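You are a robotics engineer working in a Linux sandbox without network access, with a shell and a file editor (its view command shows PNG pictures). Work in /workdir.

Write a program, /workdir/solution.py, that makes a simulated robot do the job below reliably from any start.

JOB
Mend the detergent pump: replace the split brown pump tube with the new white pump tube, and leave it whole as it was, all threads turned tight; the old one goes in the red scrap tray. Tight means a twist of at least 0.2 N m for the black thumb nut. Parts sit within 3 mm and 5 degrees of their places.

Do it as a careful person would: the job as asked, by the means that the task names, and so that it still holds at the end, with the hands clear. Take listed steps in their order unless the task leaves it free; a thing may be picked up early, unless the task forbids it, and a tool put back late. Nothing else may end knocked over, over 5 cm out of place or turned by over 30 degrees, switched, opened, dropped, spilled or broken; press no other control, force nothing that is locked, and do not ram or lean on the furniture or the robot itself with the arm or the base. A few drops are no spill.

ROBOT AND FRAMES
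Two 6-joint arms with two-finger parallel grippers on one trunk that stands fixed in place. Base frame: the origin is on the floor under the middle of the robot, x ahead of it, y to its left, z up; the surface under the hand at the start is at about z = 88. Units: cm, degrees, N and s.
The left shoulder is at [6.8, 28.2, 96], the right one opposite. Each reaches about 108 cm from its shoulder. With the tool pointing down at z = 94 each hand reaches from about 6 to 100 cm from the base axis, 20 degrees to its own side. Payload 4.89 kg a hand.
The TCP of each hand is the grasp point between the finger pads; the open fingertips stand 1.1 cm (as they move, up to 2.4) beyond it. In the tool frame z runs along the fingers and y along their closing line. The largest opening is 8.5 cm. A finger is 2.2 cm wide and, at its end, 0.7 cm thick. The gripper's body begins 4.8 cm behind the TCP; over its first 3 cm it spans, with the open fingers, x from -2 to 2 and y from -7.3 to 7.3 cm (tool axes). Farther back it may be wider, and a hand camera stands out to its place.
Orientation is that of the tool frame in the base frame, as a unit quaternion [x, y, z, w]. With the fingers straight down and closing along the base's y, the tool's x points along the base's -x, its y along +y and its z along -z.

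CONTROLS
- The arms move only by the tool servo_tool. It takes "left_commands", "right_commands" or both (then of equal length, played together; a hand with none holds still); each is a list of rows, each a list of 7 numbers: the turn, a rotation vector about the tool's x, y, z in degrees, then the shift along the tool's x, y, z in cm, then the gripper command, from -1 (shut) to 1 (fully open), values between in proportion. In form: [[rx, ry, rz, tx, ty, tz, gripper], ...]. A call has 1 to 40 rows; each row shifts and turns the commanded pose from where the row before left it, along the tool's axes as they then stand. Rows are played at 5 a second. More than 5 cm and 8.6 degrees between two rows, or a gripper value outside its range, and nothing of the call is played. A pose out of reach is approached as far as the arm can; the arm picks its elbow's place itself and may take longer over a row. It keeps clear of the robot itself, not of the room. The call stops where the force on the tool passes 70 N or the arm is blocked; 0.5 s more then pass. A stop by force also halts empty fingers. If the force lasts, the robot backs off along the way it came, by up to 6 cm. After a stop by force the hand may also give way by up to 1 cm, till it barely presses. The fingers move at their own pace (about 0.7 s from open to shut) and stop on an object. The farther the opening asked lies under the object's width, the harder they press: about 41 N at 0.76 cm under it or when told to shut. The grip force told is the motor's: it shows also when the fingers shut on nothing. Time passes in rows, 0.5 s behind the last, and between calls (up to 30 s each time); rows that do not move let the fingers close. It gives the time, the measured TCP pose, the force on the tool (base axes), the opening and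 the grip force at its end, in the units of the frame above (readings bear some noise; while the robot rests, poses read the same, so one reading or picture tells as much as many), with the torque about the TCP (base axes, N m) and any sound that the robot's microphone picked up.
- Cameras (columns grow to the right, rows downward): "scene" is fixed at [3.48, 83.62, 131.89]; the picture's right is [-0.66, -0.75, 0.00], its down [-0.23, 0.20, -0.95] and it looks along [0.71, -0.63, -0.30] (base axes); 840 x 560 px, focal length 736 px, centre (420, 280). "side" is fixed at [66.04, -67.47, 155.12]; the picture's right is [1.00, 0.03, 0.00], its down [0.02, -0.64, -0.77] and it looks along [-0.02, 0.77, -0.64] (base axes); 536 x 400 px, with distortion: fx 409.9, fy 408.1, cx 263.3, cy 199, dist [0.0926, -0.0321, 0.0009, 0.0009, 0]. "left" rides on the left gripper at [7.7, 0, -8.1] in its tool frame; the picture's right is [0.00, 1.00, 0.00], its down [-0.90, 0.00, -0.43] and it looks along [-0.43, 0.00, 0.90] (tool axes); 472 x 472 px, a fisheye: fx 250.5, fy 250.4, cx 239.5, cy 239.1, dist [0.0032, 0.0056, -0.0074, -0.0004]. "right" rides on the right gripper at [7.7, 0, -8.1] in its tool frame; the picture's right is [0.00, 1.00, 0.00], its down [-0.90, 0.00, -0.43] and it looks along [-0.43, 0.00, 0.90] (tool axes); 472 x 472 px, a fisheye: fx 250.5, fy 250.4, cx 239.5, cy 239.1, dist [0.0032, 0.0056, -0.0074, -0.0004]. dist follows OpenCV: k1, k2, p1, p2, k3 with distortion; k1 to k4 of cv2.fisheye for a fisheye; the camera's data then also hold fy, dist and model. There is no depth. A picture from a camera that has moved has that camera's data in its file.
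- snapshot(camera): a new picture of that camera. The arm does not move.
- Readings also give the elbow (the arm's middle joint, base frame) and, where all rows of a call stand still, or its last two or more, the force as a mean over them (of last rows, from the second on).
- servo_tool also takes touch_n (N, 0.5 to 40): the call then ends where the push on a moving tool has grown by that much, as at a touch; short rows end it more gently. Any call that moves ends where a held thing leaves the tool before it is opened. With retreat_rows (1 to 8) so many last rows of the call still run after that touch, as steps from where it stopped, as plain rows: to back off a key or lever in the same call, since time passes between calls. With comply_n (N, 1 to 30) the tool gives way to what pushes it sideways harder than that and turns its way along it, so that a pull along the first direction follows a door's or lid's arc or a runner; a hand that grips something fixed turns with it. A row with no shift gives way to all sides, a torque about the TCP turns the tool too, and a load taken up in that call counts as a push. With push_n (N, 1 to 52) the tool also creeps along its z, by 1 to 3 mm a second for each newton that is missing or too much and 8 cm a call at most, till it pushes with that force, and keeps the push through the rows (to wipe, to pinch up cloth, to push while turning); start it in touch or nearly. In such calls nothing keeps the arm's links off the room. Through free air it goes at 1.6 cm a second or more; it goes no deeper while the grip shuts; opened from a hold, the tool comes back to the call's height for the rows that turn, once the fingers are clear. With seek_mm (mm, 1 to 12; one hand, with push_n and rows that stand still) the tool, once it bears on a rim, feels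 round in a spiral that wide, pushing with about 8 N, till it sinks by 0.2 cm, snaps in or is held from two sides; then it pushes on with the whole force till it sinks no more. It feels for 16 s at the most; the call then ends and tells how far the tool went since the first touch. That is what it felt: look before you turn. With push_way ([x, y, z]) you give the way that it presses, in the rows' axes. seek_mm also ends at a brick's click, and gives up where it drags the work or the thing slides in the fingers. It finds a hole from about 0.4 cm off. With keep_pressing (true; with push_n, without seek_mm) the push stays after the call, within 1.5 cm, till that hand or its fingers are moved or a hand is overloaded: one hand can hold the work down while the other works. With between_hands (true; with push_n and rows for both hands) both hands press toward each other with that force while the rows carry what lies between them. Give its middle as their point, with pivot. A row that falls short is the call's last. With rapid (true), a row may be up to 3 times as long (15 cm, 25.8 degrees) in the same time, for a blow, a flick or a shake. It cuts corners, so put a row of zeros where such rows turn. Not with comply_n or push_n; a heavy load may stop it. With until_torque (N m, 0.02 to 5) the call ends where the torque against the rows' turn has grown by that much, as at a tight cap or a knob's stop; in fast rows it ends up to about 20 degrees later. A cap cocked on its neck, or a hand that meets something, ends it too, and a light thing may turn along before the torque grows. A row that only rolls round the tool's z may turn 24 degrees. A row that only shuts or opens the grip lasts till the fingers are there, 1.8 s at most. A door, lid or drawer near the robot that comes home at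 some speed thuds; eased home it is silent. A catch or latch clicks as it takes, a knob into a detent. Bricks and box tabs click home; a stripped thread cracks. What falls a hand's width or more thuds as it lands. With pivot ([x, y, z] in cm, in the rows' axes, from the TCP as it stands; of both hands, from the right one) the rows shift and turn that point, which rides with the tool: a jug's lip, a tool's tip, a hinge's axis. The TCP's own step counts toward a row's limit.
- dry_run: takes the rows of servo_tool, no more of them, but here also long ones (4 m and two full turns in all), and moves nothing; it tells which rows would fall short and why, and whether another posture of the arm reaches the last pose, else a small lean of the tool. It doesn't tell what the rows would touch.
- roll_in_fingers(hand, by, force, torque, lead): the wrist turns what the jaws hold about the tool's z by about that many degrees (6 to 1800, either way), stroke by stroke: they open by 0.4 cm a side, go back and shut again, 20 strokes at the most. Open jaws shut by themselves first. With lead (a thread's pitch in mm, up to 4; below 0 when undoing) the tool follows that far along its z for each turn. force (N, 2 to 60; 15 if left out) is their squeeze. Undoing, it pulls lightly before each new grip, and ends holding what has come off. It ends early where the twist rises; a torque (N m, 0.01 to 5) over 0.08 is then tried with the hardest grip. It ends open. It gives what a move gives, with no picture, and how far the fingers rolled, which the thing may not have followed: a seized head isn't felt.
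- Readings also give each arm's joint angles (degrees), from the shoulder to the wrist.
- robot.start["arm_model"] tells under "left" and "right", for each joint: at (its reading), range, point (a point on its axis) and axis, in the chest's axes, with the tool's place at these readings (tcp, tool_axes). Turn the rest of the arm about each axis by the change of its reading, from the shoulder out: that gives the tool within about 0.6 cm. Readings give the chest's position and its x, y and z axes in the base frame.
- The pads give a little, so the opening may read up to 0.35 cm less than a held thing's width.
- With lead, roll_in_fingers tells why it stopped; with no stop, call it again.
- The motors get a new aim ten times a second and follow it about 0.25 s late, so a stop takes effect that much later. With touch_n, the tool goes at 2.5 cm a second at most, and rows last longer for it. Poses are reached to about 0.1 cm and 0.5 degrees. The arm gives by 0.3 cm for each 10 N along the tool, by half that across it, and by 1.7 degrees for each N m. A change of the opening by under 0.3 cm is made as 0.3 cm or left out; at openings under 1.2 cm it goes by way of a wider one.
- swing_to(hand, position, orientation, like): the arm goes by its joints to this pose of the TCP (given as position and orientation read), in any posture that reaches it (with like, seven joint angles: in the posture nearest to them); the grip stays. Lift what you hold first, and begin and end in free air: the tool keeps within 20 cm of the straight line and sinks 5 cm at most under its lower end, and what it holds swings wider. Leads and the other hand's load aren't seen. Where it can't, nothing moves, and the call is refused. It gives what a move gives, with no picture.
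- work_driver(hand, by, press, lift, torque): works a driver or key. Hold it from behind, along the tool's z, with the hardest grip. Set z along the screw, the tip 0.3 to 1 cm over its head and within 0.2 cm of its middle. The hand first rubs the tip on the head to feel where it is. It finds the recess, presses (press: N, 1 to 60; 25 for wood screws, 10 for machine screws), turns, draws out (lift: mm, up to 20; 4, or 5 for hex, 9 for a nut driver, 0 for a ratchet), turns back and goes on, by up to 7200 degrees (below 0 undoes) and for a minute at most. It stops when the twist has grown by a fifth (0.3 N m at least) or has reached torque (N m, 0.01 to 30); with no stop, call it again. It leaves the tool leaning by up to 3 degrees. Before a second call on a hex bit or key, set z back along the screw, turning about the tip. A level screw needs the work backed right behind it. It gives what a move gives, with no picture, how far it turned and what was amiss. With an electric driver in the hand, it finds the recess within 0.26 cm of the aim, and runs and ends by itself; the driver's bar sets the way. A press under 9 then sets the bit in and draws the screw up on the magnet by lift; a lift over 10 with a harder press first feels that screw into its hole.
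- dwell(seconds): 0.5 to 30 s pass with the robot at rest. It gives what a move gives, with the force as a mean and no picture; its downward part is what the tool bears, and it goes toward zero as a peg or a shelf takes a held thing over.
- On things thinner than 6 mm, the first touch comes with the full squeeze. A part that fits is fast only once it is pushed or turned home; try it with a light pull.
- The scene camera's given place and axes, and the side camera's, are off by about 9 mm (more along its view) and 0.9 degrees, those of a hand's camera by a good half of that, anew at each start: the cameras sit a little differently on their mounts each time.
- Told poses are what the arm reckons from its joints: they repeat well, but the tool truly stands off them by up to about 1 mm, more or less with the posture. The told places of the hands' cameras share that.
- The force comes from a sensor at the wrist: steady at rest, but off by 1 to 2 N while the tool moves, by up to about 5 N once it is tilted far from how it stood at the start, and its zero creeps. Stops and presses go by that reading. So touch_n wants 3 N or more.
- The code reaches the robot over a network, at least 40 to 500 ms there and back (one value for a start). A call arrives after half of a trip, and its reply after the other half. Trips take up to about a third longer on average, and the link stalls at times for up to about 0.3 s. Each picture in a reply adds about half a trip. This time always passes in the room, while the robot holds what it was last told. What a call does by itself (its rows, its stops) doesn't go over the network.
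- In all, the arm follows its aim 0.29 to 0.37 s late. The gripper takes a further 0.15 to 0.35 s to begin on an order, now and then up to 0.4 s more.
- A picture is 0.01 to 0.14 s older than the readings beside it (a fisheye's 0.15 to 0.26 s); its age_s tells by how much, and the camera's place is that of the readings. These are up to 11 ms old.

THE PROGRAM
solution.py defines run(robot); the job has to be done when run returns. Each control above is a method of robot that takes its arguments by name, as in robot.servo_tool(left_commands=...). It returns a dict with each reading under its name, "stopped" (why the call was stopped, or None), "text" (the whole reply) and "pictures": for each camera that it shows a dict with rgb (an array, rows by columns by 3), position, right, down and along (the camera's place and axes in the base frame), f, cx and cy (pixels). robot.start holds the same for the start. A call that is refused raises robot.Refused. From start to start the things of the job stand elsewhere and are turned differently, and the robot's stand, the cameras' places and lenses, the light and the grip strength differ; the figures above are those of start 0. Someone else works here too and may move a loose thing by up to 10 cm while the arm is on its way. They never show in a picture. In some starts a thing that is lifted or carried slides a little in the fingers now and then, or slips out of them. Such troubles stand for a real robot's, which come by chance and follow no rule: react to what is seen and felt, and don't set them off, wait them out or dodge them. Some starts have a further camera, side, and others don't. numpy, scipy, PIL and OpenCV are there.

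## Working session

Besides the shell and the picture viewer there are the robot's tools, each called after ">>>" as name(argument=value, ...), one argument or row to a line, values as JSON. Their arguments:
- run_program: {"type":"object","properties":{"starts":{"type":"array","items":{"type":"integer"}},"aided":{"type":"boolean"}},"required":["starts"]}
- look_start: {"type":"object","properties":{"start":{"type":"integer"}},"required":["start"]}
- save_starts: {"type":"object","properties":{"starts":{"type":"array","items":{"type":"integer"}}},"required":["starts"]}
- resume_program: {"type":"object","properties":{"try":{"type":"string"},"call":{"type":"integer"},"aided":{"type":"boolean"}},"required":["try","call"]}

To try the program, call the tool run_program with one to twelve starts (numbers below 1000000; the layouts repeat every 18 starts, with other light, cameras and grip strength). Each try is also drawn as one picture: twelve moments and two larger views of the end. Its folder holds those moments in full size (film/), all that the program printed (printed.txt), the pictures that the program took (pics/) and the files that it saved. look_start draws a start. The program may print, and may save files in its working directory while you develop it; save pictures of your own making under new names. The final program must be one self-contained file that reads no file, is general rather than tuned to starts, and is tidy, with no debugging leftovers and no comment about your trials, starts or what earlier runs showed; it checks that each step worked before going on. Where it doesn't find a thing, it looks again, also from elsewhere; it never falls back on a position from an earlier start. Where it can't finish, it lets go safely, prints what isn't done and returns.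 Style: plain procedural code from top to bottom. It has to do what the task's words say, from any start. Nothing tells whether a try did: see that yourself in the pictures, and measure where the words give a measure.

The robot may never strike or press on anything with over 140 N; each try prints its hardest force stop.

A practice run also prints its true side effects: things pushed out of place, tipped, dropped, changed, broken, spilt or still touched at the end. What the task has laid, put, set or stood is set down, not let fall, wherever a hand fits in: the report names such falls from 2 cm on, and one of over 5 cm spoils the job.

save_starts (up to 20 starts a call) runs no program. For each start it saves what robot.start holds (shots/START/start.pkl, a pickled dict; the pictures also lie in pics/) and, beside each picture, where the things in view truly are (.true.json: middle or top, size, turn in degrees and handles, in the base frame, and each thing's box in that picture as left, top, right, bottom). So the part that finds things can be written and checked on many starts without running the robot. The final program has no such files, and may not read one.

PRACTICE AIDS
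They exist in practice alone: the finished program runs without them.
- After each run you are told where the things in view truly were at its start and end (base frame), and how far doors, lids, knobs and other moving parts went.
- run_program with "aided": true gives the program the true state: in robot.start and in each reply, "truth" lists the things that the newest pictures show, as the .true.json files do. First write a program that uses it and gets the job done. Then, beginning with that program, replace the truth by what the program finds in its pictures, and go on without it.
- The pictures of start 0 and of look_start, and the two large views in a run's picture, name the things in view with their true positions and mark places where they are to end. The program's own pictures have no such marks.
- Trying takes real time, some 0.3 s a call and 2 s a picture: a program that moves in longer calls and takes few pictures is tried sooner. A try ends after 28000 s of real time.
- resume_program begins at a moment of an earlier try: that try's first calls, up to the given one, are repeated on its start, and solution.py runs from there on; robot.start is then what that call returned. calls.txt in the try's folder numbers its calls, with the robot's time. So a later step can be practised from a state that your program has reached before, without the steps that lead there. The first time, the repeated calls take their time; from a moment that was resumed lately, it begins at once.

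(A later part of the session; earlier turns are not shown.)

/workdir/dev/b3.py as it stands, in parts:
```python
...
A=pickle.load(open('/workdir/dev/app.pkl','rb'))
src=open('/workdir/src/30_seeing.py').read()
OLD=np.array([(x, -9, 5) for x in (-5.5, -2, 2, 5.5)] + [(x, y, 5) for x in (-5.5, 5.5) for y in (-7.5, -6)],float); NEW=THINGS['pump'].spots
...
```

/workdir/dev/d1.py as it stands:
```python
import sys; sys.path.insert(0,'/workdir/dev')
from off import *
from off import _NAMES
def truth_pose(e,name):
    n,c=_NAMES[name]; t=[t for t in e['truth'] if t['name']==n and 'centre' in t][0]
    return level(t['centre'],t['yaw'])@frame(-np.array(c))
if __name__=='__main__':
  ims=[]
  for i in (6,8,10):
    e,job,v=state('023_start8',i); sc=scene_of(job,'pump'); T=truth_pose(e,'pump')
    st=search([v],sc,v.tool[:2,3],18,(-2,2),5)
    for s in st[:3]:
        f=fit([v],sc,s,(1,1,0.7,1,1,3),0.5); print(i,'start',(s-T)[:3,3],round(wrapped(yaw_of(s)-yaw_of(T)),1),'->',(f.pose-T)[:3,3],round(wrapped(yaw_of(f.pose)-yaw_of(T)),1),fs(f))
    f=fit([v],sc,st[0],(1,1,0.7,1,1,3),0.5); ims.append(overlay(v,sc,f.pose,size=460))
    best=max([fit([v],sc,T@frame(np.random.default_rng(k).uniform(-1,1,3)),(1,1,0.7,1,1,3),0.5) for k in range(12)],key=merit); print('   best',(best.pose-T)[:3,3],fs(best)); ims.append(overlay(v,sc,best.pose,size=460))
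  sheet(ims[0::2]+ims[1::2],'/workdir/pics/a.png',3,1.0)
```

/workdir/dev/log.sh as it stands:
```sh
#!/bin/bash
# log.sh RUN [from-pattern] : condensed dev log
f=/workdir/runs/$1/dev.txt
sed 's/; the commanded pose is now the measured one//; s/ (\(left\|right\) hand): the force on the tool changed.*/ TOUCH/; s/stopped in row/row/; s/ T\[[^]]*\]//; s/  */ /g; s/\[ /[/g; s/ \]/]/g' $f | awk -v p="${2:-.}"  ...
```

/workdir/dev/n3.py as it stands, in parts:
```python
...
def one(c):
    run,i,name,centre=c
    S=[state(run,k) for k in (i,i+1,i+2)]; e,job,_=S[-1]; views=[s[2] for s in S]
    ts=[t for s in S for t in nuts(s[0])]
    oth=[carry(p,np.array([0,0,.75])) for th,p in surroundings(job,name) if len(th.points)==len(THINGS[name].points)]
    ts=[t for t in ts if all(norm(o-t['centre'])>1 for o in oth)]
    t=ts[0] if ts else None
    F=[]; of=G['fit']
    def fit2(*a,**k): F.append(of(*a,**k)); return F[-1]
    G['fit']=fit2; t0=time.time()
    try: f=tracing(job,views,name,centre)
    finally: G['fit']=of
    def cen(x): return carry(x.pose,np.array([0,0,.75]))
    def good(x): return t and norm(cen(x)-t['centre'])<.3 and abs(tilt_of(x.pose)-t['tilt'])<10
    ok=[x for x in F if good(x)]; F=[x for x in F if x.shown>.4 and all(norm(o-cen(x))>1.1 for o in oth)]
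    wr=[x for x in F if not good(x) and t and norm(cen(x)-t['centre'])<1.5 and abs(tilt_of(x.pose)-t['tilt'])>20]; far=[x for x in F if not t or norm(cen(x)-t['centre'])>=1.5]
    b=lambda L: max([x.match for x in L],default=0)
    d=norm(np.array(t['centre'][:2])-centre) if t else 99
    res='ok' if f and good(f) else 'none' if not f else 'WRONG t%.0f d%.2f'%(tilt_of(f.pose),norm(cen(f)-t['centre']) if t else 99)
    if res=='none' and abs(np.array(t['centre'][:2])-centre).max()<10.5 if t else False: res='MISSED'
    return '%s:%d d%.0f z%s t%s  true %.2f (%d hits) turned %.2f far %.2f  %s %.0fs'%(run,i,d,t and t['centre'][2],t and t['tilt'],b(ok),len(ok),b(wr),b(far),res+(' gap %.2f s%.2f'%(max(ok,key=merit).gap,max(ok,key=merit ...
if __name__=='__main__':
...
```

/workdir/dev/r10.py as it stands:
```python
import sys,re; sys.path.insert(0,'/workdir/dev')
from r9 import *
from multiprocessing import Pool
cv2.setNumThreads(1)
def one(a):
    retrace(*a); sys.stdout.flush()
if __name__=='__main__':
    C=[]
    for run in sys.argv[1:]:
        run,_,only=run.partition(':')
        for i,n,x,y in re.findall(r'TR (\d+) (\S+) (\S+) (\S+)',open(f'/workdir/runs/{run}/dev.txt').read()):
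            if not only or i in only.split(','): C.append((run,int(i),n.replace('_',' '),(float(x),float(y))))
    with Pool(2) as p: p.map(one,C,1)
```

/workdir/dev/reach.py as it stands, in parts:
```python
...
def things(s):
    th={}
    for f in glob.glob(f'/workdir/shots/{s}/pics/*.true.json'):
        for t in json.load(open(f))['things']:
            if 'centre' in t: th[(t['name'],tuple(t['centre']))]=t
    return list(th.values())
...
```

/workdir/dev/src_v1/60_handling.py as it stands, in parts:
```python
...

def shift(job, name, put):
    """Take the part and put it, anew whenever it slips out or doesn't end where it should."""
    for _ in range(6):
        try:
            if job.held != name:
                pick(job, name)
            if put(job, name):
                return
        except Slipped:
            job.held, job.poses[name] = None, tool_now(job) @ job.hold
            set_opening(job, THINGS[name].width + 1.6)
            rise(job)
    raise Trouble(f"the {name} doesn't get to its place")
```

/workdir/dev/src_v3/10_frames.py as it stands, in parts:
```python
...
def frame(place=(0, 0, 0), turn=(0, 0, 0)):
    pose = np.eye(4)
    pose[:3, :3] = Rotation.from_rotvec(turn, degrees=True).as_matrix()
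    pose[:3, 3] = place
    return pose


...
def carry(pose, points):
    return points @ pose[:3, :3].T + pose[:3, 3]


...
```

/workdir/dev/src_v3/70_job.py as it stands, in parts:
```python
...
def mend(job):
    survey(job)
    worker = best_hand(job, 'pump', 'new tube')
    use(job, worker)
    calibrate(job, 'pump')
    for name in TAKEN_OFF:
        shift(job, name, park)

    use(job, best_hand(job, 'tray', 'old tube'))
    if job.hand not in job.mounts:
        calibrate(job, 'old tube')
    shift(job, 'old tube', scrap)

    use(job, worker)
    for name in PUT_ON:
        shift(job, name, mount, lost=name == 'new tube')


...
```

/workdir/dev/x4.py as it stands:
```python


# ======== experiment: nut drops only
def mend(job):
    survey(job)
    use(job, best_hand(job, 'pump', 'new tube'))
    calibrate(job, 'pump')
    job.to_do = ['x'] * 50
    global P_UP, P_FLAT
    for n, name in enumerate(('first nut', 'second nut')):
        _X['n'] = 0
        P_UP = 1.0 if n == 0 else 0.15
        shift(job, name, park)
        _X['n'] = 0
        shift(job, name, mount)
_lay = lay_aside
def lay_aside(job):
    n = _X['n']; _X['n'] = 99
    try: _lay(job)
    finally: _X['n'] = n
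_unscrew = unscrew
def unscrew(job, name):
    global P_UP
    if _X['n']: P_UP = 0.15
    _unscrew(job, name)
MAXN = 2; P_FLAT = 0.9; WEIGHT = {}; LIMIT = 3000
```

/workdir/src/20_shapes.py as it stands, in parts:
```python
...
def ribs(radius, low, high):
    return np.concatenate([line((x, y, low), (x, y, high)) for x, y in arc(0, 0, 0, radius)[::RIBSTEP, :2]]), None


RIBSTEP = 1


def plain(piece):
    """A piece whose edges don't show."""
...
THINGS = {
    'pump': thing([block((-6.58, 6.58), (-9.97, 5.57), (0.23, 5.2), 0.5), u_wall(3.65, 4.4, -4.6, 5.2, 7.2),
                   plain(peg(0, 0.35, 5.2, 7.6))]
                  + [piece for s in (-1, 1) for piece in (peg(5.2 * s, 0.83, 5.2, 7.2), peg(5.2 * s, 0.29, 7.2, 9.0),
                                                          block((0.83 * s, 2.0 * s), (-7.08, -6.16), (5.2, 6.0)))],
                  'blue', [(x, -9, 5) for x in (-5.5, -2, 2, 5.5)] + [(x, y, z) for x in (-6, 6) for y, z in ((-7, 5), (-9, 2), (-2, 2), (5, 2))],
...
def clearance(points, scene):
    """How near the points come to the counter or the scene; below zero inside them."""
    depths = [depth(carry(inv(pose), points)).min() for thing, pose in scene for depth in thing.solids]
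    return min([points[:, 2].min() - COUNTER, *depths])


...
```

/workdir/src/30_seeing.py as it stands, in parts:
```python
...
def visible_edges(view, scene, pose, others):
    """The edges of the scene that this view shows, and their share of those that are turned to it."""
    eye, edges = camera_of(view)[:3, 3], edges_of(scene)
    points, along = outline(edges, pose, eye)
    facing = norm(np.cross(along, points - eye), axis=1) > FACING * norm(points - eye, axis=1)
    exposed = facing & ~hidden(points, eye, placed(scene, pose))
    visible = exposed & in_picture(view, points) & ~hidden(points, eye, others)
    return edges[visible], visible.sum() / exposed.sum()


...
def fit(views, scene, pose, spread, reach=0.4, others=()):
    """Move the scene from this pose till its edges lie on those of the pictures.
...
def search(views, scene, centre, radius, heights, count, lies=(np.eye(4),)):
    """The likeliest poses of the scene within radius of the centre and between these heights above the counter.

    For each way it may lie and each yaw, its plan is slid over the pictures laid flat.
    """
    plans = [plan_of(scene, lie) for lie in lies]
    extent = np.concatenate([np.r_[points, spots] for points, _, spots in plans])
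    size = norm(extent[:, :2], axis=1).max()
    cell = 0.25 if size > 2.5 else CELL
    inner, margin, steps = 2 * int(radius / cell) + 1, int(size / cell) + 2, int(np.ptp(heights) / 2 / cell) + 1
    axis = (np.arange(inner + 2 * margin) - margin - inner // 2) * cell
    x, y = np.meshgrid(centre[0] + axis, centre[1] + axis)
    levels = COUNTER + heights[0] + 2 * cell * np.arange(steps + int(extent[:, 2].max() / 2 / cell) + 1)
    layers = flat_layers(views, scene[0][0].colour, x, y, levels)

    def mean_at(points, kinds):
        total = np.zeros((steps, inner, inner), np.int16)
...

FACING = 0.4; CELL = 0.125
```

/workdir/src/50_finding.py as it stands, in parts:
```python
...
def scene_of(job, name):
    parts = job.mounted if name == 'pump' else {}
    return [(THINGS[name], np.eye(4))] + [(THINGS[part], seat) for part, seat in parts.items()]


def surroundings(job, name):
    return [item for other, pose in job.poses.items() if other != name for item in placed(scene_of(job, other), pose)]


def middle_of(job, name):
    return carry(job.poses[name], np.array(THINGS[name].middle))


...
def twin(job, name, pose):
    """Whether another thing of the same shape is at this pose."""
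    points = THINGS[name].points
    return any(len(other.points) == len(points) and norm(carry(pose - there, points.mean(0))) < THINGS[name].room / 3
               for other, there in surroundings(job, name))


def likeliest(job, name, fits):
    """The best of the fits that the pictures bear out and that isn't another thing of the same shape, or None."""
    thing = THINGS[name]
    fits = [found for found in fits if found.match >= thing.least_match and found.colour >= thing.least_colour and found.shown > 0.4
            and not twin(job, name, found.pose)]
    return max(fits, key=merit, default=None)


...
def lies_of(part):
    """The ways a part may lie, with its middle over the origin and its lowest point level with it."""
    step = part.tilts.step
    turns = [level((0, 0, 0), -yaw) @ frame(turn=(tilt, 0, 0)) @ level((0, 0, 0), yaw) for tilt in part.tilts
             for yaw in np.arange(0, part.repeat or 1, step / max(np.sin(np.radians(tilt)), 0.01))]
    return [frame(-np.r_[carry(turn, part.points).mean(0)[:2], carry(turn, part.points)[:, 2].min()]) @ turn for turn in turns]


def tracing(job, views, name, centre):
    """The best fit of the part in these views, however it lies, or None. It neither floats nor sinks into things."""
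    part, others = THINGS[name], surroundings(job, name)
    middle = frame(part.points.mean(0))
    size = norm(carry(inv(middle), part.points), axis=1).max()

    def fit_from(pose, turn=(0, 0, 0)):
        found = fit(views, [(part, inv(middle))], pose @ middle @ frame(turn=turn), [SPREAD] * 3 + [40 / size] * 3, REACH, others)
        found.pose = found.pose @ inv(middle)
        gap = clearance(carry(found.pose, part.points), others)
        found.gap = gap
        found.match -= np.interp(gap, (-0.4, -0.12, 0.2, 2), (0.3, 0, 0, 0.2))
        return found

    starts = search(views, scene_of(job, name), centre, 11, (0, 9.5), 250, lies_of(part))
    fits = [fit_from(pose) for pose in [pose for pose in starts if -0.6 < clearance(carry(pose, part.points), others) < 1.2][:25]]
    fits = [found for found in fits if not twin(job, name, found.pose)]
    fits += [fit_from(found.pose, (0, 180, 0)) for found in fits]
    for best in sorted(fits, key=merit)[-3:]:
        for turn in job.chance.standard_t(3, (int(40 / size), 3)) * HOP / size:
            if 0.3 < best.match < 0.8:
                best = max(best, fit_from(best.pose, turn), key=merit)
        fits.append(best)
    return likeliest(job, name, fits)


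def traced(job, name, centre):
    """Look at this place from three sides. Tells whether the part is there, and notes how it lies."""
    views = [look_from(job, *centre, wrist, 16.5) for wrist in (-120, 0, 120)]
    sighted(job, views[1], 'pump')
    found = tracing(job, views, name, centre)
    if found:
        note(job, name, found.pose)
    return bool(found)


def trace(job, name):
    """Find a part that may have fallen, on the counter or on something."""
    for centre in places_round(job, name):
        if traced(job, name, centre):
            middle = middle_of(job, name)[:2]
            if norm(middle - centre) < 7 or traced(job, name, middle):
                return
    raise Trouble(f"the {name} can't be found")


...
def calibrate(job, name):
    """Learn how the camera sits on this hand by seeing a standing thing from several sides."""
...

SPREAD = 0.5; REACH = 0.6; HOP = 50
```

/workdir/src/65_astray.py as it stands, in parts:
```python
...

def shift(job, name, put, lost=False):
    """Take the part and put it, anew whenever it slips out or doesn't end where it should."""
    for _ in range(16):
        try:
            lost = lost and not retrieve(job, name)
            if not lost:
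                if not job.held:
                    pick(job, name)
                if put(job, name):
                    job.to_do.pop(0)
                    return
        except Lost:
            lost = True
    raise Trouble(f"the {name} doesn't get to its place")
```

```bash
cd /workdir; python - <<'E'
p='src/50_finding.py'; s=open(p).read()
s=s.replace("SPREAD = 0.5; REACH = 0.6; HOP = 50\n\n\n","")
a=s.index('def tracing('); b=s.index('def traced(')
s=s[:a]+'''def tracing(job, views, name, centre):
    """The best fit of the part in these views, however it lies, or None. It neither floats nor sinks into things."""
    part, others = THINGS[name], surroundings(job, name)
    middle = frame(part.points.mean(0))
    size = norm(carry(inv(middle), part.points), axis=1).max()

    def gap(pose):
        return clearance(carry(pose, part.points), others)

    def fit_from(pose, turn=(0, 0, 0)):
        found = fit(views, [(part, inv(middle))], pose @ middle @ frame(turn=turn), [0.5] * 3 + [40 / size] * 3, 0.6, others)
        found.pose = found.pose @ inv(middle)
        found.match -= np.interp(gap(found.pose), (-0.4, -0.12, 0.2, 2), (0.3, 0, 0, 0.2))
        return found

    starts = search(views, scene_of(job, name), centre, 11, (0, 9.5), 250, lies_of(part))
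    starts = [pose for pose in starts if -0.6 < gap(pose) < 1.5 and not twin(job, name, pose)][:25]
    fits = [fit_from(pose) for pose in starts]
    fits += [fit_from(found.pose, (0, 180, 0)) for found in fits]
    for best in sorted(fits, key=merit)[-3:]:
        for turn in job.chance.standard_t(3, (int(40 / size), 3)) * 50 / size:
            if 0.3 < best.match < 0.8:
                best = max(best, fit_from(best.pose, turn), key=merit)
        fits.append(best)
    return likeliest(job, name, fits)


'''+s[b:]
s=s.replace('''            middle = middle_of(job, name)[:2]
            if norm(middle - centre) < 7 or traced(job, name, middle):
                return
''','''            if norm(middle_of(job, name)[:2] - centre) > 7:
                traced(job, name, middle_of(job, name)[:2])
            return
''')
open(p,'w').write(s)
p='src/30_seeing.py'; s=open(p).read()
s=s.replace("else CELL","else 0.125").replace("FACING = 0.4; CELL = 0.125","FACING = 0.4")
open(p,'w').write(s)
p='src/20_shapes.py'; s=open(p).read()
s=s.replace("[::RIBSTEP, :2]","[:, :2]").replace("RIBSTEP = 1\n\n\n","")
open(p,'w').write(s)
p='src/65_astray.py'; s=open(p).read()
s=s.replace("def shift(job, name, put, lost=False):","def shift(job, name, put):").replace('''should."""
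    for _ in range(16):''','''should."""
    lost = False
    for _ in range(16):''')
open(p,'w').write(s)
p='src/70_job.py'; s=open(p).read()
s=s.replace(", lost=name == 'new tube')",")").replace("""    calibrate(job, 'pump')
""","""    calibrate(job, 'pump')
    trace(job, 'new tube')
""")
open(p,'w').write(s)
p='dev/n3.py'; s=open(p).read()
s=s.replace("res+(' gap %.2f s%.2f'%(max(ok,key=merit).gap,max(ok,key=merit).shown) if ok else ''),","res,")
open(p,'w').write(s)
E
cat dev/b1.py; grep -n "np.ptp(heights)" src/30_seeing.py
```

```text
import sys; sys.path.insert(0,'/workdir/dev')
from off import *
from off import _NAMES
from d1 import truth_pose
import vt
G=vt.tracing.__globals__
from multiprocessing import Pool
cv2.setNumThreads(1)
def cases(runs):
    out=[]
    for run in runs:
        for f in sorted(glob.glob(f'/workdir/runs/{run}/look*.pkl'))[:24]:
            i=int(f[-7:-4]); e=lk(run,i)
            if e['state']['hand'] in e['state']['mounts'] or not e['truth']: continue
            for n in ('pump','new tube','tray'):
                try: T=truth_pose(e,n)
                except IndexError: continue
                tool=np.array(e['reading'][e['cam']+'_position'])
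                if norm(T[:2,3]-tool[:2])<24 and (n=='pump' or not e['state']['poses']) and (tool[0]>40 and tool[2]<110): out.append((run,i,n))
    return out
def one(a):
    (run,i,n),opts=a; G.update(opts)
    e,job,v=state(run,i); job.poses={}; t=time.time()
    f=sighting(job,v,n,28 if not e['state']['poses'] else 18); T=truth_pose(e,n)
    return (f.match if f else 0, norm((f.pose-T)[:2,3]) if f else 0, abs(wrapped(2*(yaw_of(f.pose)-yaw_of(T)))/2) if f else 0,time.time()-t)
if __name__=='__main__':
    runs=sys.argv[1].split(','); C=cases(runs); V=eval(sys.argv[2])
    with Pool(2) as p: R=np.array([p.map(one,[(c,o) for c in C]) for o in V])
    best=R[:,:,0].max(0)
    for n in ('pump','new tube','tray'):
        k=np.array([c[2]==n for c in C])
        for o,r in zip(V,R): print(n,o,'n',k.sum(),'none',(r[k,0]==0).sum(),'subopt',((r[k,0]>0)&(r[k,0]<best[k]-.1)).sum(),'wrong',((r[k,1]>3.5)|(r[k,2]>6)).sum(),'mean m %.2f'%r[k,0][r[k,0]>0].mean(),'t %.1f'%r[k,3].mean())
    for j,c in enumerate(C):
        if R[-1,j,0]<max(best[j]-.1,0.01) or R[-1,j,1]>3.5 or R[-1,j,2]>6: print(c,R[:,j,0],R[-1,j,1:3])
203:    inner, margin, steps = 2 * int(radius / cell) + 1, int(size / cell) + 2, int(np.ptp(heights) / 2 / cell) + 1
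```

```bash
cd /workdir/dev; export OMP_NUM_THREADS=1; time python b1.py 026_start15,026_start16,026_start17,027_start20,027_start22,026_start7,025_start12,024_start3,024_start8 "[{'FACING':0.25},{'FACING':0.4}]"
```

```text
pump {'FACING': 0.25} n 62 none 0 subopt 0 wrong 0 mean m 0.77 t 5.5
pump {'FACING': 0.4} n 62 none 0 subopt 0 wrong 0 mean m 0.77 t 5.5
new tube {'FACING': 0.25} n 12 none 1 subopt 0 wrong 0 mean m 0.86 t 1.2
new tube {'FACING': 0.4} n 12 none 1 subopt 0 wrong 0 mean m 0.86 t 1.2
tray {'FACING': 0.25} n 16 none 0 subopt 0 wrong 1 mean m 0.89 t 1.4
tray {'FACING': 0.4} n 16 none 0 subopt 0 wrong 1 mean m 0.89 t 1.4
('026_start16', 2, 'tray') [0.84 0.84] [ 0.94 89.25]
('024_start3', 4, 'new tube') [0. 0.] [0. 0.]
real	6m28.465s
user	12m7.390s
sys	0m21.151s
```

```bash
cd /workdir; python - <<'E'
p='src/30_seeing.py'; s=open(p).read()
s=s.replace("> FACING * norm","> 0.4 * norm").replace("FACING = 0.4\n\n\n","")
open(p,'w').write(s)
E
grep -c FACING src/*.py; for r in 025_start6 025_start12 025_start13 026_start7 026_start10 026_start17; do grep -A1 " TR " runs/$r/dev.txt | grep -v "^--" | paste - - | grep -v nut | awk -v r=$r '{print r,$2,$3,$0}' | sed 's/ TR .*TRACE//; s/ERR.*tilt//' | cut -c1-150; done
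```

```text
src/10_frames.py:0
src/20_shapes.py:0
src/30_seeing.py:0
src/40_motion.py:0
src/50_finding.py:0
src/60_handling.py:0
src/65_astray.py:0
src/70_job.py:0
025_start6 26 cover       cover [ 57.82 -10.04  87.96] y-33 m0.90 s1.00 c1.00  0.2/0 | 2nd m0.04 c0.88 [64.9  1.2 94.6] t62 41.1s
025_start6 33 rotor       rotor NONE | 2nd m0.22 c0.55 [66.  15.8 91.3] t87 43.5s
025_start6 36 rotor       rotor NONE | 2nd m0.25 c0.61 [68.8 15.6 91.6] t88 22.4s
025_start6 39 rotor       rotor NONE | 2nd m0.28 c0.36 [83.8 -5.6 91.1] t17 30.3s
025_start6 42 rotor       rotor [68.39 16.74 88.86] y178 m0.74 s1.00 c1.00  89.7/90 | 2nd m0.24 c1.00 [68.3 19.7 88.9] t86 28.0s
025_start6 45 rotor       rotor [43.32 40.14 87.88] y-72 m0.81 s1.00 c0.84  1.1/0 | 2nd m0.44 c0.89 [43.5 40.6 91.4] t165 20.9s
025_start6 62 new_tube       new tube [73.46 27.51 89.03] y56 m0.89 s1.00 c1.00  9.2/9 | 2nd m0.34 c0.85 [73.7 27.5 88.9] t28 55.7s
025_start6 65 new_tube       new tube [52.84 42.32 87.96] y-71 m0.77 s1.00 c1.00  0.5/0 | 2nd m0.39 c1.00 [52.9 42.3 88.5] t21 44.1s
025_start12 21 rotor       rotor [68.2  18.33 94.14] y-70 m0.80 s1.00 c0.99  89.1/90 | 2nd m0.21 c0.71 [65.3 16.9 94.2] t88 27.0s
025_start12 24 rotor       rotor [49.59 51.23 87.95] y-59 m0.81 s1.00 c0.85  1.4/0 | 2nd m0.41 c0.89 [49.7 51.3 91. ] t177 21.3s
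025_start12 31 old_tube       old tube [75.65 22.63 93.52] y-89 m0.88 s0.94 c1.00  5.6/6 | 2nd m0.27 c0.53 [77.  22.7 93.2] t8 76.0s
025_start12 34 old_tube       old tube [72.19 19.7  94.76] y-78 m0.93 s1.00 c1.00  14.5/14 | 2nd m0.40 c0.67 [71.9 19.7 95.8] t31 57.4s
025_start12 37 old_tube       old tube [56.99 -3.08 88.02] y-119 m0.91 s1.00 c1.00  0.3/0 | 2nd m0.45 c0.85 [57.  -3.1 88.4] t21 53.5s
025_start12 51 new_tube       new tube [74.71 39.77 88.85] y130 m0.78 s1.00 c1.00  0.0/0 | 2nd m0.45 c0.84 [74.7 39.8 89.3] t27 62.6s
025_start12 61 cover       cover [60.38 33.12 87.98] y97 m0.85 s0.93 c1.00  0.6/0 | 2nd m0.54 c1.00 [78.5 38.7 88.3] t2 43.6s
025_start12 64 cover       cover [60.37 33.15 87.97] y97 m0.91 s0.98 c1.00  0.2/0 | 2nd m0.25 c1.00 [68.4 35.4 91.1] t34 44.0s
025_start13 21 rotor       rotor [81.98 20.34 93.17] y118 m0.70 s0.94 c0.98  0.3/0 | 2nd m0.38 c0.99 [82.  20.4 96.2] t180 27.9s
025_start13 28 old_tube       old tube [81.98 20.35 93.2 ] y-62 m0.88 s0.85 c1.00  0.1/0 | 2nd m0.43 c0.75 [82.  20.4 94.2] t22 40.7s
025_start13 32 old_tube       old tube [70.96 16.26 92.04] y-51 m0.88 s1.00 c1.00  36.7/37 | 2nd m0.39 c0.68 [70.9 16.3 91.9] t34 72.3s
025_start13 35 old_tube       old tube [57.99 50.28 88.02] y-67 m0.88 s1.00 c0.94  0.2/0 | 2nd m0.43 c0.74 [58.  50.1 89.3] t29 58.1s
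025_start13 49 new_tube       new tube [74.82 35.31 88.86] y170 m0.79 s1.00 c1.00  0.3/0 | 2nd m0.42 c0.96 [74.9 35.2 89.4] t29 38.0s
026_start7 18 cover       cover [64.25 27.19 95.16] y-33 m0.80 s0.95 c1.00  0.1/0 | 2nd m0.33 c0.83 [61.4 22.6 92.6] t1 25.1s
026_start7 25 rotor       rotor [64.17 27.18 93.16] y-36 m0.69 s0.94 c1.00  1.0/0 | 2nd m0.29 c1.00 [64.2 27.2 96.2] t179 28.9s
026_start7 29 rotor       rotor [64.27 27.2  93.18] y-39 m0.65 s0.94 c1.00  0.8/0 | 2nd m0.27 c1.00 [64.2 27.  96.2] t173 12.0s
026_start7 32 rotor       rotor [42.54 41.45 87.92] y-168 m0.84 s1.00 c1.00  0.2/0 | 2nd m0.48 c1.00 [42.6 41.4 91. ] t179 13.4s
026_start7 39 old_tube       old tube [47.11 16.13 90.23] y-102 m0.86 s0.93 c0.95  167.4/167 | 2nd m0.70 c0.92 [47.4 16.1 89.1] t12 122.7s
026_start7 42 old_tube       old tube [47.13 16.1  90.21] y-104 m0.84 s1.00 c0.87  167.4/167 | 2nd m0.68 c0.87 [47.4 16.  89.1] t12 74.8s
026_start7 45 old_tube       old tube [42.38 25.   89.95] y-102 m0.90 s1.00 c0.96  164.8/164 | 2nd m0.74 c0.91 [42.7 24.9 88.8] t15 75.5s
026_start7 48 old_tube       old tube NONE | 2nd m0.26 c0.10 [59.3 35.3 91.4] t75 78.0s
026_start7 51 old_tube       old tube NONE | 2nd m0.24 c0.00 [32.2 47.1 94.2] t94 70.3s
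026_start7 54 old_tube       old tube NONE | 2nd m0.22 c0.09 [57.2 29.1 91.8] t107 72.7s
026_start7 57 old_tube       old tube [40.79 68.6  88.  ] y61 m0.88 s1.00 c1.00  0.3/0 | 2nd m0.45 c0.89 [40.8 68.6 89.1] t179 72.7s
026_start7 60 old_tube       old tube [40.81 68.56 88.02] y61 m0.89 s1.00 c0.95  0.7/0 | 2nd m0.47 c0.89 [40.8 68.6 89.2] t179 90.5s
026_start7 74 new_tube       new tube [66.28 43.1  88.48] y95 m0.82 s1.00 c1.00  8.0/8 | 2nd m0.45 c0.98 [66.2 42.9 89.6] t171 85.9s
026_start7 77 new_tube       new tube [54.23 47.7  88.  ] y-150 m0.80 s1.00 c1.00  0.5/0 | 2nd m0.41 c1.00 [54.3 47.7 89.1] t179 76.8s
026_start10 24 old_tube       old tube NONE | 2nd m0.14 c0.51 [68.2 11.8 90.6] t72 103.1s
026_start10 27 old_tube       old tube [43.28  8.18 90.14] y-79 m0.91 s1.00 c0.91  167.4/167 | 2nd m0.76 c0.87 [43.5  8.2 89. ] t12 76.0s
026_start10 30 old_tube       old tube [36.05 53.27 89.89] y-120 m0.90 s1.00 c0.89  164.7/164 | 2nd m0.72 c0.82 [36.3 53.1 88.8] t15 112.2s
026_start10 33 old_tube       old tube [36.04 53.23 89.86] y-121 m0.93 s1.00 c0.80  164.8/164 | 2nd m0.77 c0.75 [36.3 53.1 88.8] t15 79.3s
026_start10 36 old_tube       old tube [41.69 32.73 89.88] y-65 m0.92 s1.00 c0.91  164.7/164 | 2nd m0.76 c0.89 [42.  32.9 88.8] t15 76.3s
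026_start10 39 old_tube       old tube [40.38 43.76 87.94] y151 m0.91 s1.00 c0.90  0.3/0 | 2nd m0.50 c0.84 [40.4 43.7 89.1] t179 73.8s
026_start10 55 new_tube       new tube [72.09 45.22 88.81] y-37 m0.86 s1.00 c1.00  0.3/0 | 2nd m0.52 c0.97 [72.1 45.2 90. ] t180 72.9s
026_start10 59 new_tube       new tube [68.51 33.38 87.96] y-30 m0.83 s1.00 c1.00  0.3/0 | 2nd m0.40 c0.92 [67.8 32.2 88. ] t1 78.4s
026_start10 62 new_tube       new tube [68.49 33.38 87.97] y-30 m0.91 s1.00 c1.00  0.4/0 | 2nd m0.52 c1.00 [68.5 33.4 89.1] t180 87.7s
026_start10 65 new_tube       new tube [37.71 39.19 87.94] y109 m0.90 s1.00 c1.00  0.3/0 | 2nd m0.53 c1.00 [37.7 39.2 89.1] t179 88.9s
026_start10 69 new_tube       new tube NONE | 2nd m0.26 c0.99 [55.6 21.3 94.9] t109 80.3s
026_start10 72 new_tube       new tube [43.14 26.6  88.97] y43 m0.80 s1.00 c1.00  18.4/161 | 2nd m0.56 c1.00 [42.8 26.7 90.1] t161 75.9s
026_start10 75 new_tube       new tube [43.59 27.77 90.38] y-70 m0.87 s0.98 c1.00  167.0/167 | 2nd m0.76 c1.00 [43.8 27.7 89.3] t13 74.4s
026_start10 78 new_tube       new tube [42.44 36.67 87.94] y71 m0.87 s1.00 c1.00  0.4/0 | 2nd m0.46 c1.00 [42.4 36.7 89.1] t179 77.8s
026_start10 82 new_tube       new tube [64.83 18.49 93.22] y-43 m0.91 s0.88 c1.00  0.5/0 | 2nd m0.60 c0.96 [64.8 18.5 94.4] t179 77.9s
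026_start10 89 rotor       rotor [59.1  28.53 88.81] y-118 m0.79 s1.00 c0.88  87.9/90 | 2nd m0.28 c0.73 [56.6 28.2 91.2] t83 10.8s
026_start10 92 rotor       rotor [59.08 28.5  88.83] y-119 m0.82 s1.00 c1.00  88.7/90 | 2nd m0.05 c0.00 [57.5 18.1 90.1] t109 10.8s
026_start10 95 rotor       rotor [42.45 39.48 87.85] y111 m0.82 s1.00 c0.89  0.8/0 | 2nd m0.38 c0.89 [42.5 39.6 90.9] t178 9.7s
026_start17 24 old_tube       old tube [63.88  4.32 93.77] y-78 m0.91 s0.99 c1.00  42.4/42 | 2nd m0.52 c0.89 [63.6  5.  94.6] t138 104.0s
026_start17 27 old_tube       old tube [66.97 10.19 89.93] y67 m0.90 s0.98 c0.87  164.5/164 | 2nd m0.78 c0.82 [66.7 10.3 88.8] t15 79.7s
026_start17 30 old_tube       old tube [42.78 32.51 89.97] y-64 m0.90 s1.00 c0.91  164.4/164 | 2nd m0.74 c0.89 [43.1 32.6 88.9] t15 113.7s
026_start17 33 old_tube       old tube [40.26 42.74 88.04] y146 m0.90 s1.00 c0.90  0.3/0 | 2nd m0.47 c0.82 [40.3 42.7 89.2] t179 77.9s
026_start17 48 new_tube       new tube [70.64 32.85 88.72] y-21 m0.94 s1.00 c1.00  6.7/7 | 2nd m0.55 c1.00 [70.7 32.8 89.8] t173 68.9s
026_start17 52 new_tube       new tube [65.35  5.13 93.15] y-47 m0.81 s1.00 c1.00  61.0/61 | 2nd m0.27 c0.97 [64.6  4.6 93.6] t61 69.6s
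026_start17 55 new_tube       new tube [41.3  44.96 88.02] y17 m0.87 s1.00 c1.00  0.5/0 | 2nd m0.47 c1.00 [41.3 45.  89.1] t179 72.5s
026_start17 59 new_tube       new tube [37.74 49.1  88.06] y16 m0.87 s1.00 c1.00  0.3/0 | 2nd m0.49 c0.97 [37.7 49.1 89.2] t179 94.4s
```

```bash
cd /workdir; dev/log.sh 026_start7 "TR 42" 190 | grep -v "look \|see pump" | head -32; (cd dev; OMP_NUM_THREADS=1 python r10.py 025_start6:26,42,62 025_start12:21,34,61 026_start7:18,25,42 026_start10:72,82,89 026_start17:24,52 > /tmp/r10.txt 2>&1 &) 
```

```text
 TR 42 old_tube 49.02 15.7
 TRACE old tube [47.13 16.1 90.21] y-104 m0.84 s1.00 c0.87 ERR [0.04 -0.06 -0.09] yaw -0.7 tilt 167.4/167 | 2nd m0.68 c0.87 [47.4 16. 89.1] t12 74.8s
 pinch [52.13 14.73 91.81] lean 42 w98 width 1.4 wide 3.0 left 70
 taken op 1.44
#305 t782 lay_aside
DROP old tube at [-14.65 -8.97 13.06]
 !! retrieve Lost() tool [51.96 25.66 102.46] op 2.92
#309 t788 retrieve old tube
 TR 45 old_tube 48.96 26.96
 TRACE old tube [42.38 25. 89.95] y-102 m0.90 s1.00 c0.96 ERR [-0.07 -0.01 -0.07] yaw 1.9 tilt 164.8/164 | 2nd m0.74 c0.91 [42.7 24.9 88.8] t15 75.5s
 pinch [47.34 23.79 91.76] lean 42 w-103 width 1.4 wide 3.0 left 70
 taken op 1.44
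#326 t861 lay_aside
 #329 t876 servo {'touch_n': 3.5} p[51.51, 52.47, 91.71] F[4.2, -2.4, 0.2] op1.44 row 12 TOUCH
 -> retrieve False
#332 t882 retrieve old tube
 TR 48 old_tube 52.84 49.32
 TRACE old tube NONE | 2nd m0.26 c0.10 [59.3 35.3 91.4] t75 78.0s
 TR 51 old_tube 40.84 49.32
 TRACE old tube NONE | 2nd m0.24 c0.00 [32.2 47.1 94.2] t94 70.3s
 TR 54 old_tube 52.84 37.32
 TRACE old tube NONE | 2nd m0.22 c0.09 [57.2 29.1 91.8] t107 72.7s
 TR 57 old_tube 52.84 61.32
 TRACE old tube [40.79 68.6 88.] y61 m0.88 s1.00 c1.00 ERR [-0.06 0.07 0.02] yaw 0.2 tilt 0.3/0 | 2nd m0.45 c0.89 [40.8 68.6 89.1] t179 72.7s
 TR 60 old_tube 42.55 67.64
 TRACE old tube [40.81 68.56 88.02] y61 m0.89 s1.00 c0.95 ERR [-0.03 0.06 0.04] yaw 0.4 tilt 0.7/0 | 2nd m0.47 c0.89 [40.8 68.6 89.2] t179 90.5s
 -> retrieve True
#379 t1098 pick old tube
 see old tube [40.81 68.56 88.03] y61 m0.91 s1.00 c0.99 ERR [-0.05 0.04 0.05] yaw 0.4 tilt 0.0/0 | 2nd m0.49 c0.53 [40. 69.] 0.4s
 taken op 1.24
#388 t1147 park old tube
 #394 t1161 servo {'touch_n': 3.5} p[55.15, 0.82, 91.87] F[0.0, 0.1, 0.9] op1.24 row 11 TOUCH
```

```bash
sleep 560; cat /tmp/r10.txt | cut -c1-200
```

```text
start6 42 rotor m0.76 s1.00 c1.00 z88.8 ERR [ 0.04  0.04 -0.03] yaw -2.3 tilt 89.0/90 hits [0 1 2 4] | 2nd m0.31 s1.00 c0.78 t76 21s
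start6 26 cover m0.91 s1.00 c1.00 z88.0 ERR [ 0.12 -0.04 -0.04] yaw 179.6 tilt 0.2/0 hits [ 0  1  3 14] | 2nd m0.68 s1.00 c1.00 t180 29s
start12 21 rotor m0.82 s0.99 c0.99 z94.1 ERR [0.06 0.05 0.06] yaw -4.7 tilt 89.1/90 hits [0 1 2 3] | 2nd m0.50 s0.99 c0.98 t94 16s
start6 62 new tube m0.90 s1.00 c1.00 z89.0 ERR [0.08 0.09 0.02] yaw -0.0 tilt 9.2/9 hits [0 1 2 3] | 2nd m0.55 s1.00 c0.98 t172 71s
start12 34 old tube m0.94 s1.00 c1.00 z94.8 ERR [0.04 0.04 0.1 ] yaw 0.2 tilt 14.5/14 hits [0 1 2 3] | 2nd m0.61 s0.95 c0.91 t166 73s
start12 61 cover m0.85 s0.93 c1.00 z88.0 ERR [-0.01  0.02 -0.02] yaw 179.5 tilt 0.6/0 hits [0] | 2nd m0.61 s0.91 c1.00 t180 31s
start7 25 rotor m0.86 s0.91 c1.00 z93.2 ERR [-0.01 -0.01 -0.03] yaw -0.4 tilt 0.9/0 hits [ 0  2  3 26] | 2nd m0.30 s0.95 c1.00 t179 16s
start7 18 cover m0.84 s1.00 c1.00 z95.6 ERR [-0.05 -0.01 -1.81] yaw -12.6 tilt 179.9/0 hits [25 27] | 2nd m0.79 s0.96 c1.00 t0 32s
start7 42 old tube m0.86 s1.00 c0.87 z90.2 ERR [ 0.04 -0.06 -0.09] yaw -0.1 tilt 167.4/167 hits [0 1 4 6] | 2nd m0.72 s1.00 c0.87 t12 71s
start10 72 new tube m0.80 s1.00 c1.00 z89.0 ERR [-0.76  0.13  2.02] yaw 178.1 tilt 18.4/161 hits [2 4 5 9] | 2nd m0.57 s0.99 c1.00 t161 74s
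start10 89 rotor m0.81 s1.00 c0.88 z88.8 ERR [ 0.04 -0.02 -0.02] yaw 4.1 tilt 87.9/90 hits [0 1 2 4] | 2nd m0.49 s1.00 c0.82 t92 17s
start10 82 new tube m0.91 s0.91 c1.00 z93.2 ERR [0.04 0.03 0.04] yaw -0.1 tilt 0.3/0 hits [0 1] | 2nd m0.32 s0.98 c0.79 t117 74s
start17 24 old tube m0.92 s0.99 c1.00 z93.8 ERR [-0.05  0.03  0.05] yaw 4.2 tilt 42.4/42 hits [0 1 2] | 2nd m0.34 s0.99 c0.68 t59 74s
start17 52 new tube m0.81 s1.00 c1.00 z93.1 ERR [0.01 0.02 0.04] yaw -19.0 tilt 61.0/61 hits [0 7] | 2nd m0.32 s1.00 c0.96 t64 74s
```

```bash
cd /workdir; python - <<'E'
p='src/50_finding.py'; s=open(p).read()
s=s.replace("fits += [fit_from(found.pose, (0, 180, 0)) for found in fits]","fits += [fit_from(found.pose, (0, 180, 0)) for found in fits if 180 in part.tilts]")
open(p,'w').write(s)
E
cat >> dev/x4.py <<'E'
SEED = 1
_cal = calibrate
def calibrate(job, name):
    _cal(job, name); trace(job, 'new tube')
_letgo = let_go
def let_go(job):
    job.to_do = job.to_do[:1]; _letgo(job)
E
dev/mk.sh dev/wrap.py dev/x3.py dev/x4.py; grep -n "\.points" src/*.py | cut -c1-170
```

```text
1425 solution.py
src/40_motion.py:98:    points = [(-1.1, 0, 2.3), (1.1, 0, 2.3), *(carry(job.hold, THINGS[job.held].points) if job.held else ())]
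src/50_finding.py:27:    return norm(carry(pose - on_counter(pose), THINGS[name].points), axis=1).max()
src/50_finding.py:56:    points = THINGS[name].points
src/50_finding.py:57:    return any(len(other.points) == len(points) and norm(carry(pose - there, points.mean(0))) < THINGS[name].room / 3
src/50_finding.py:121:    return [frame(-np.r_[carry(turn, part.points).mean(0)[:2], carry(turn, part.points)[:, 2].min()]) @ turn for turn in turns]
src/50_finding.py:127:    middle = frame(part.points.mean(0))
src/50_finding.py:128:    size = norm(carry(inv(middle), part.points), axis=1).max()
src/50_finding.py:131:        return clearance(carry(pose, part.points), others)
src/65_astray.py:42:            fall = carry(upright @ inv(tool) @ pose, part.points)[:, 2].min() - carry(upright, shut)[:, 2].min()
```

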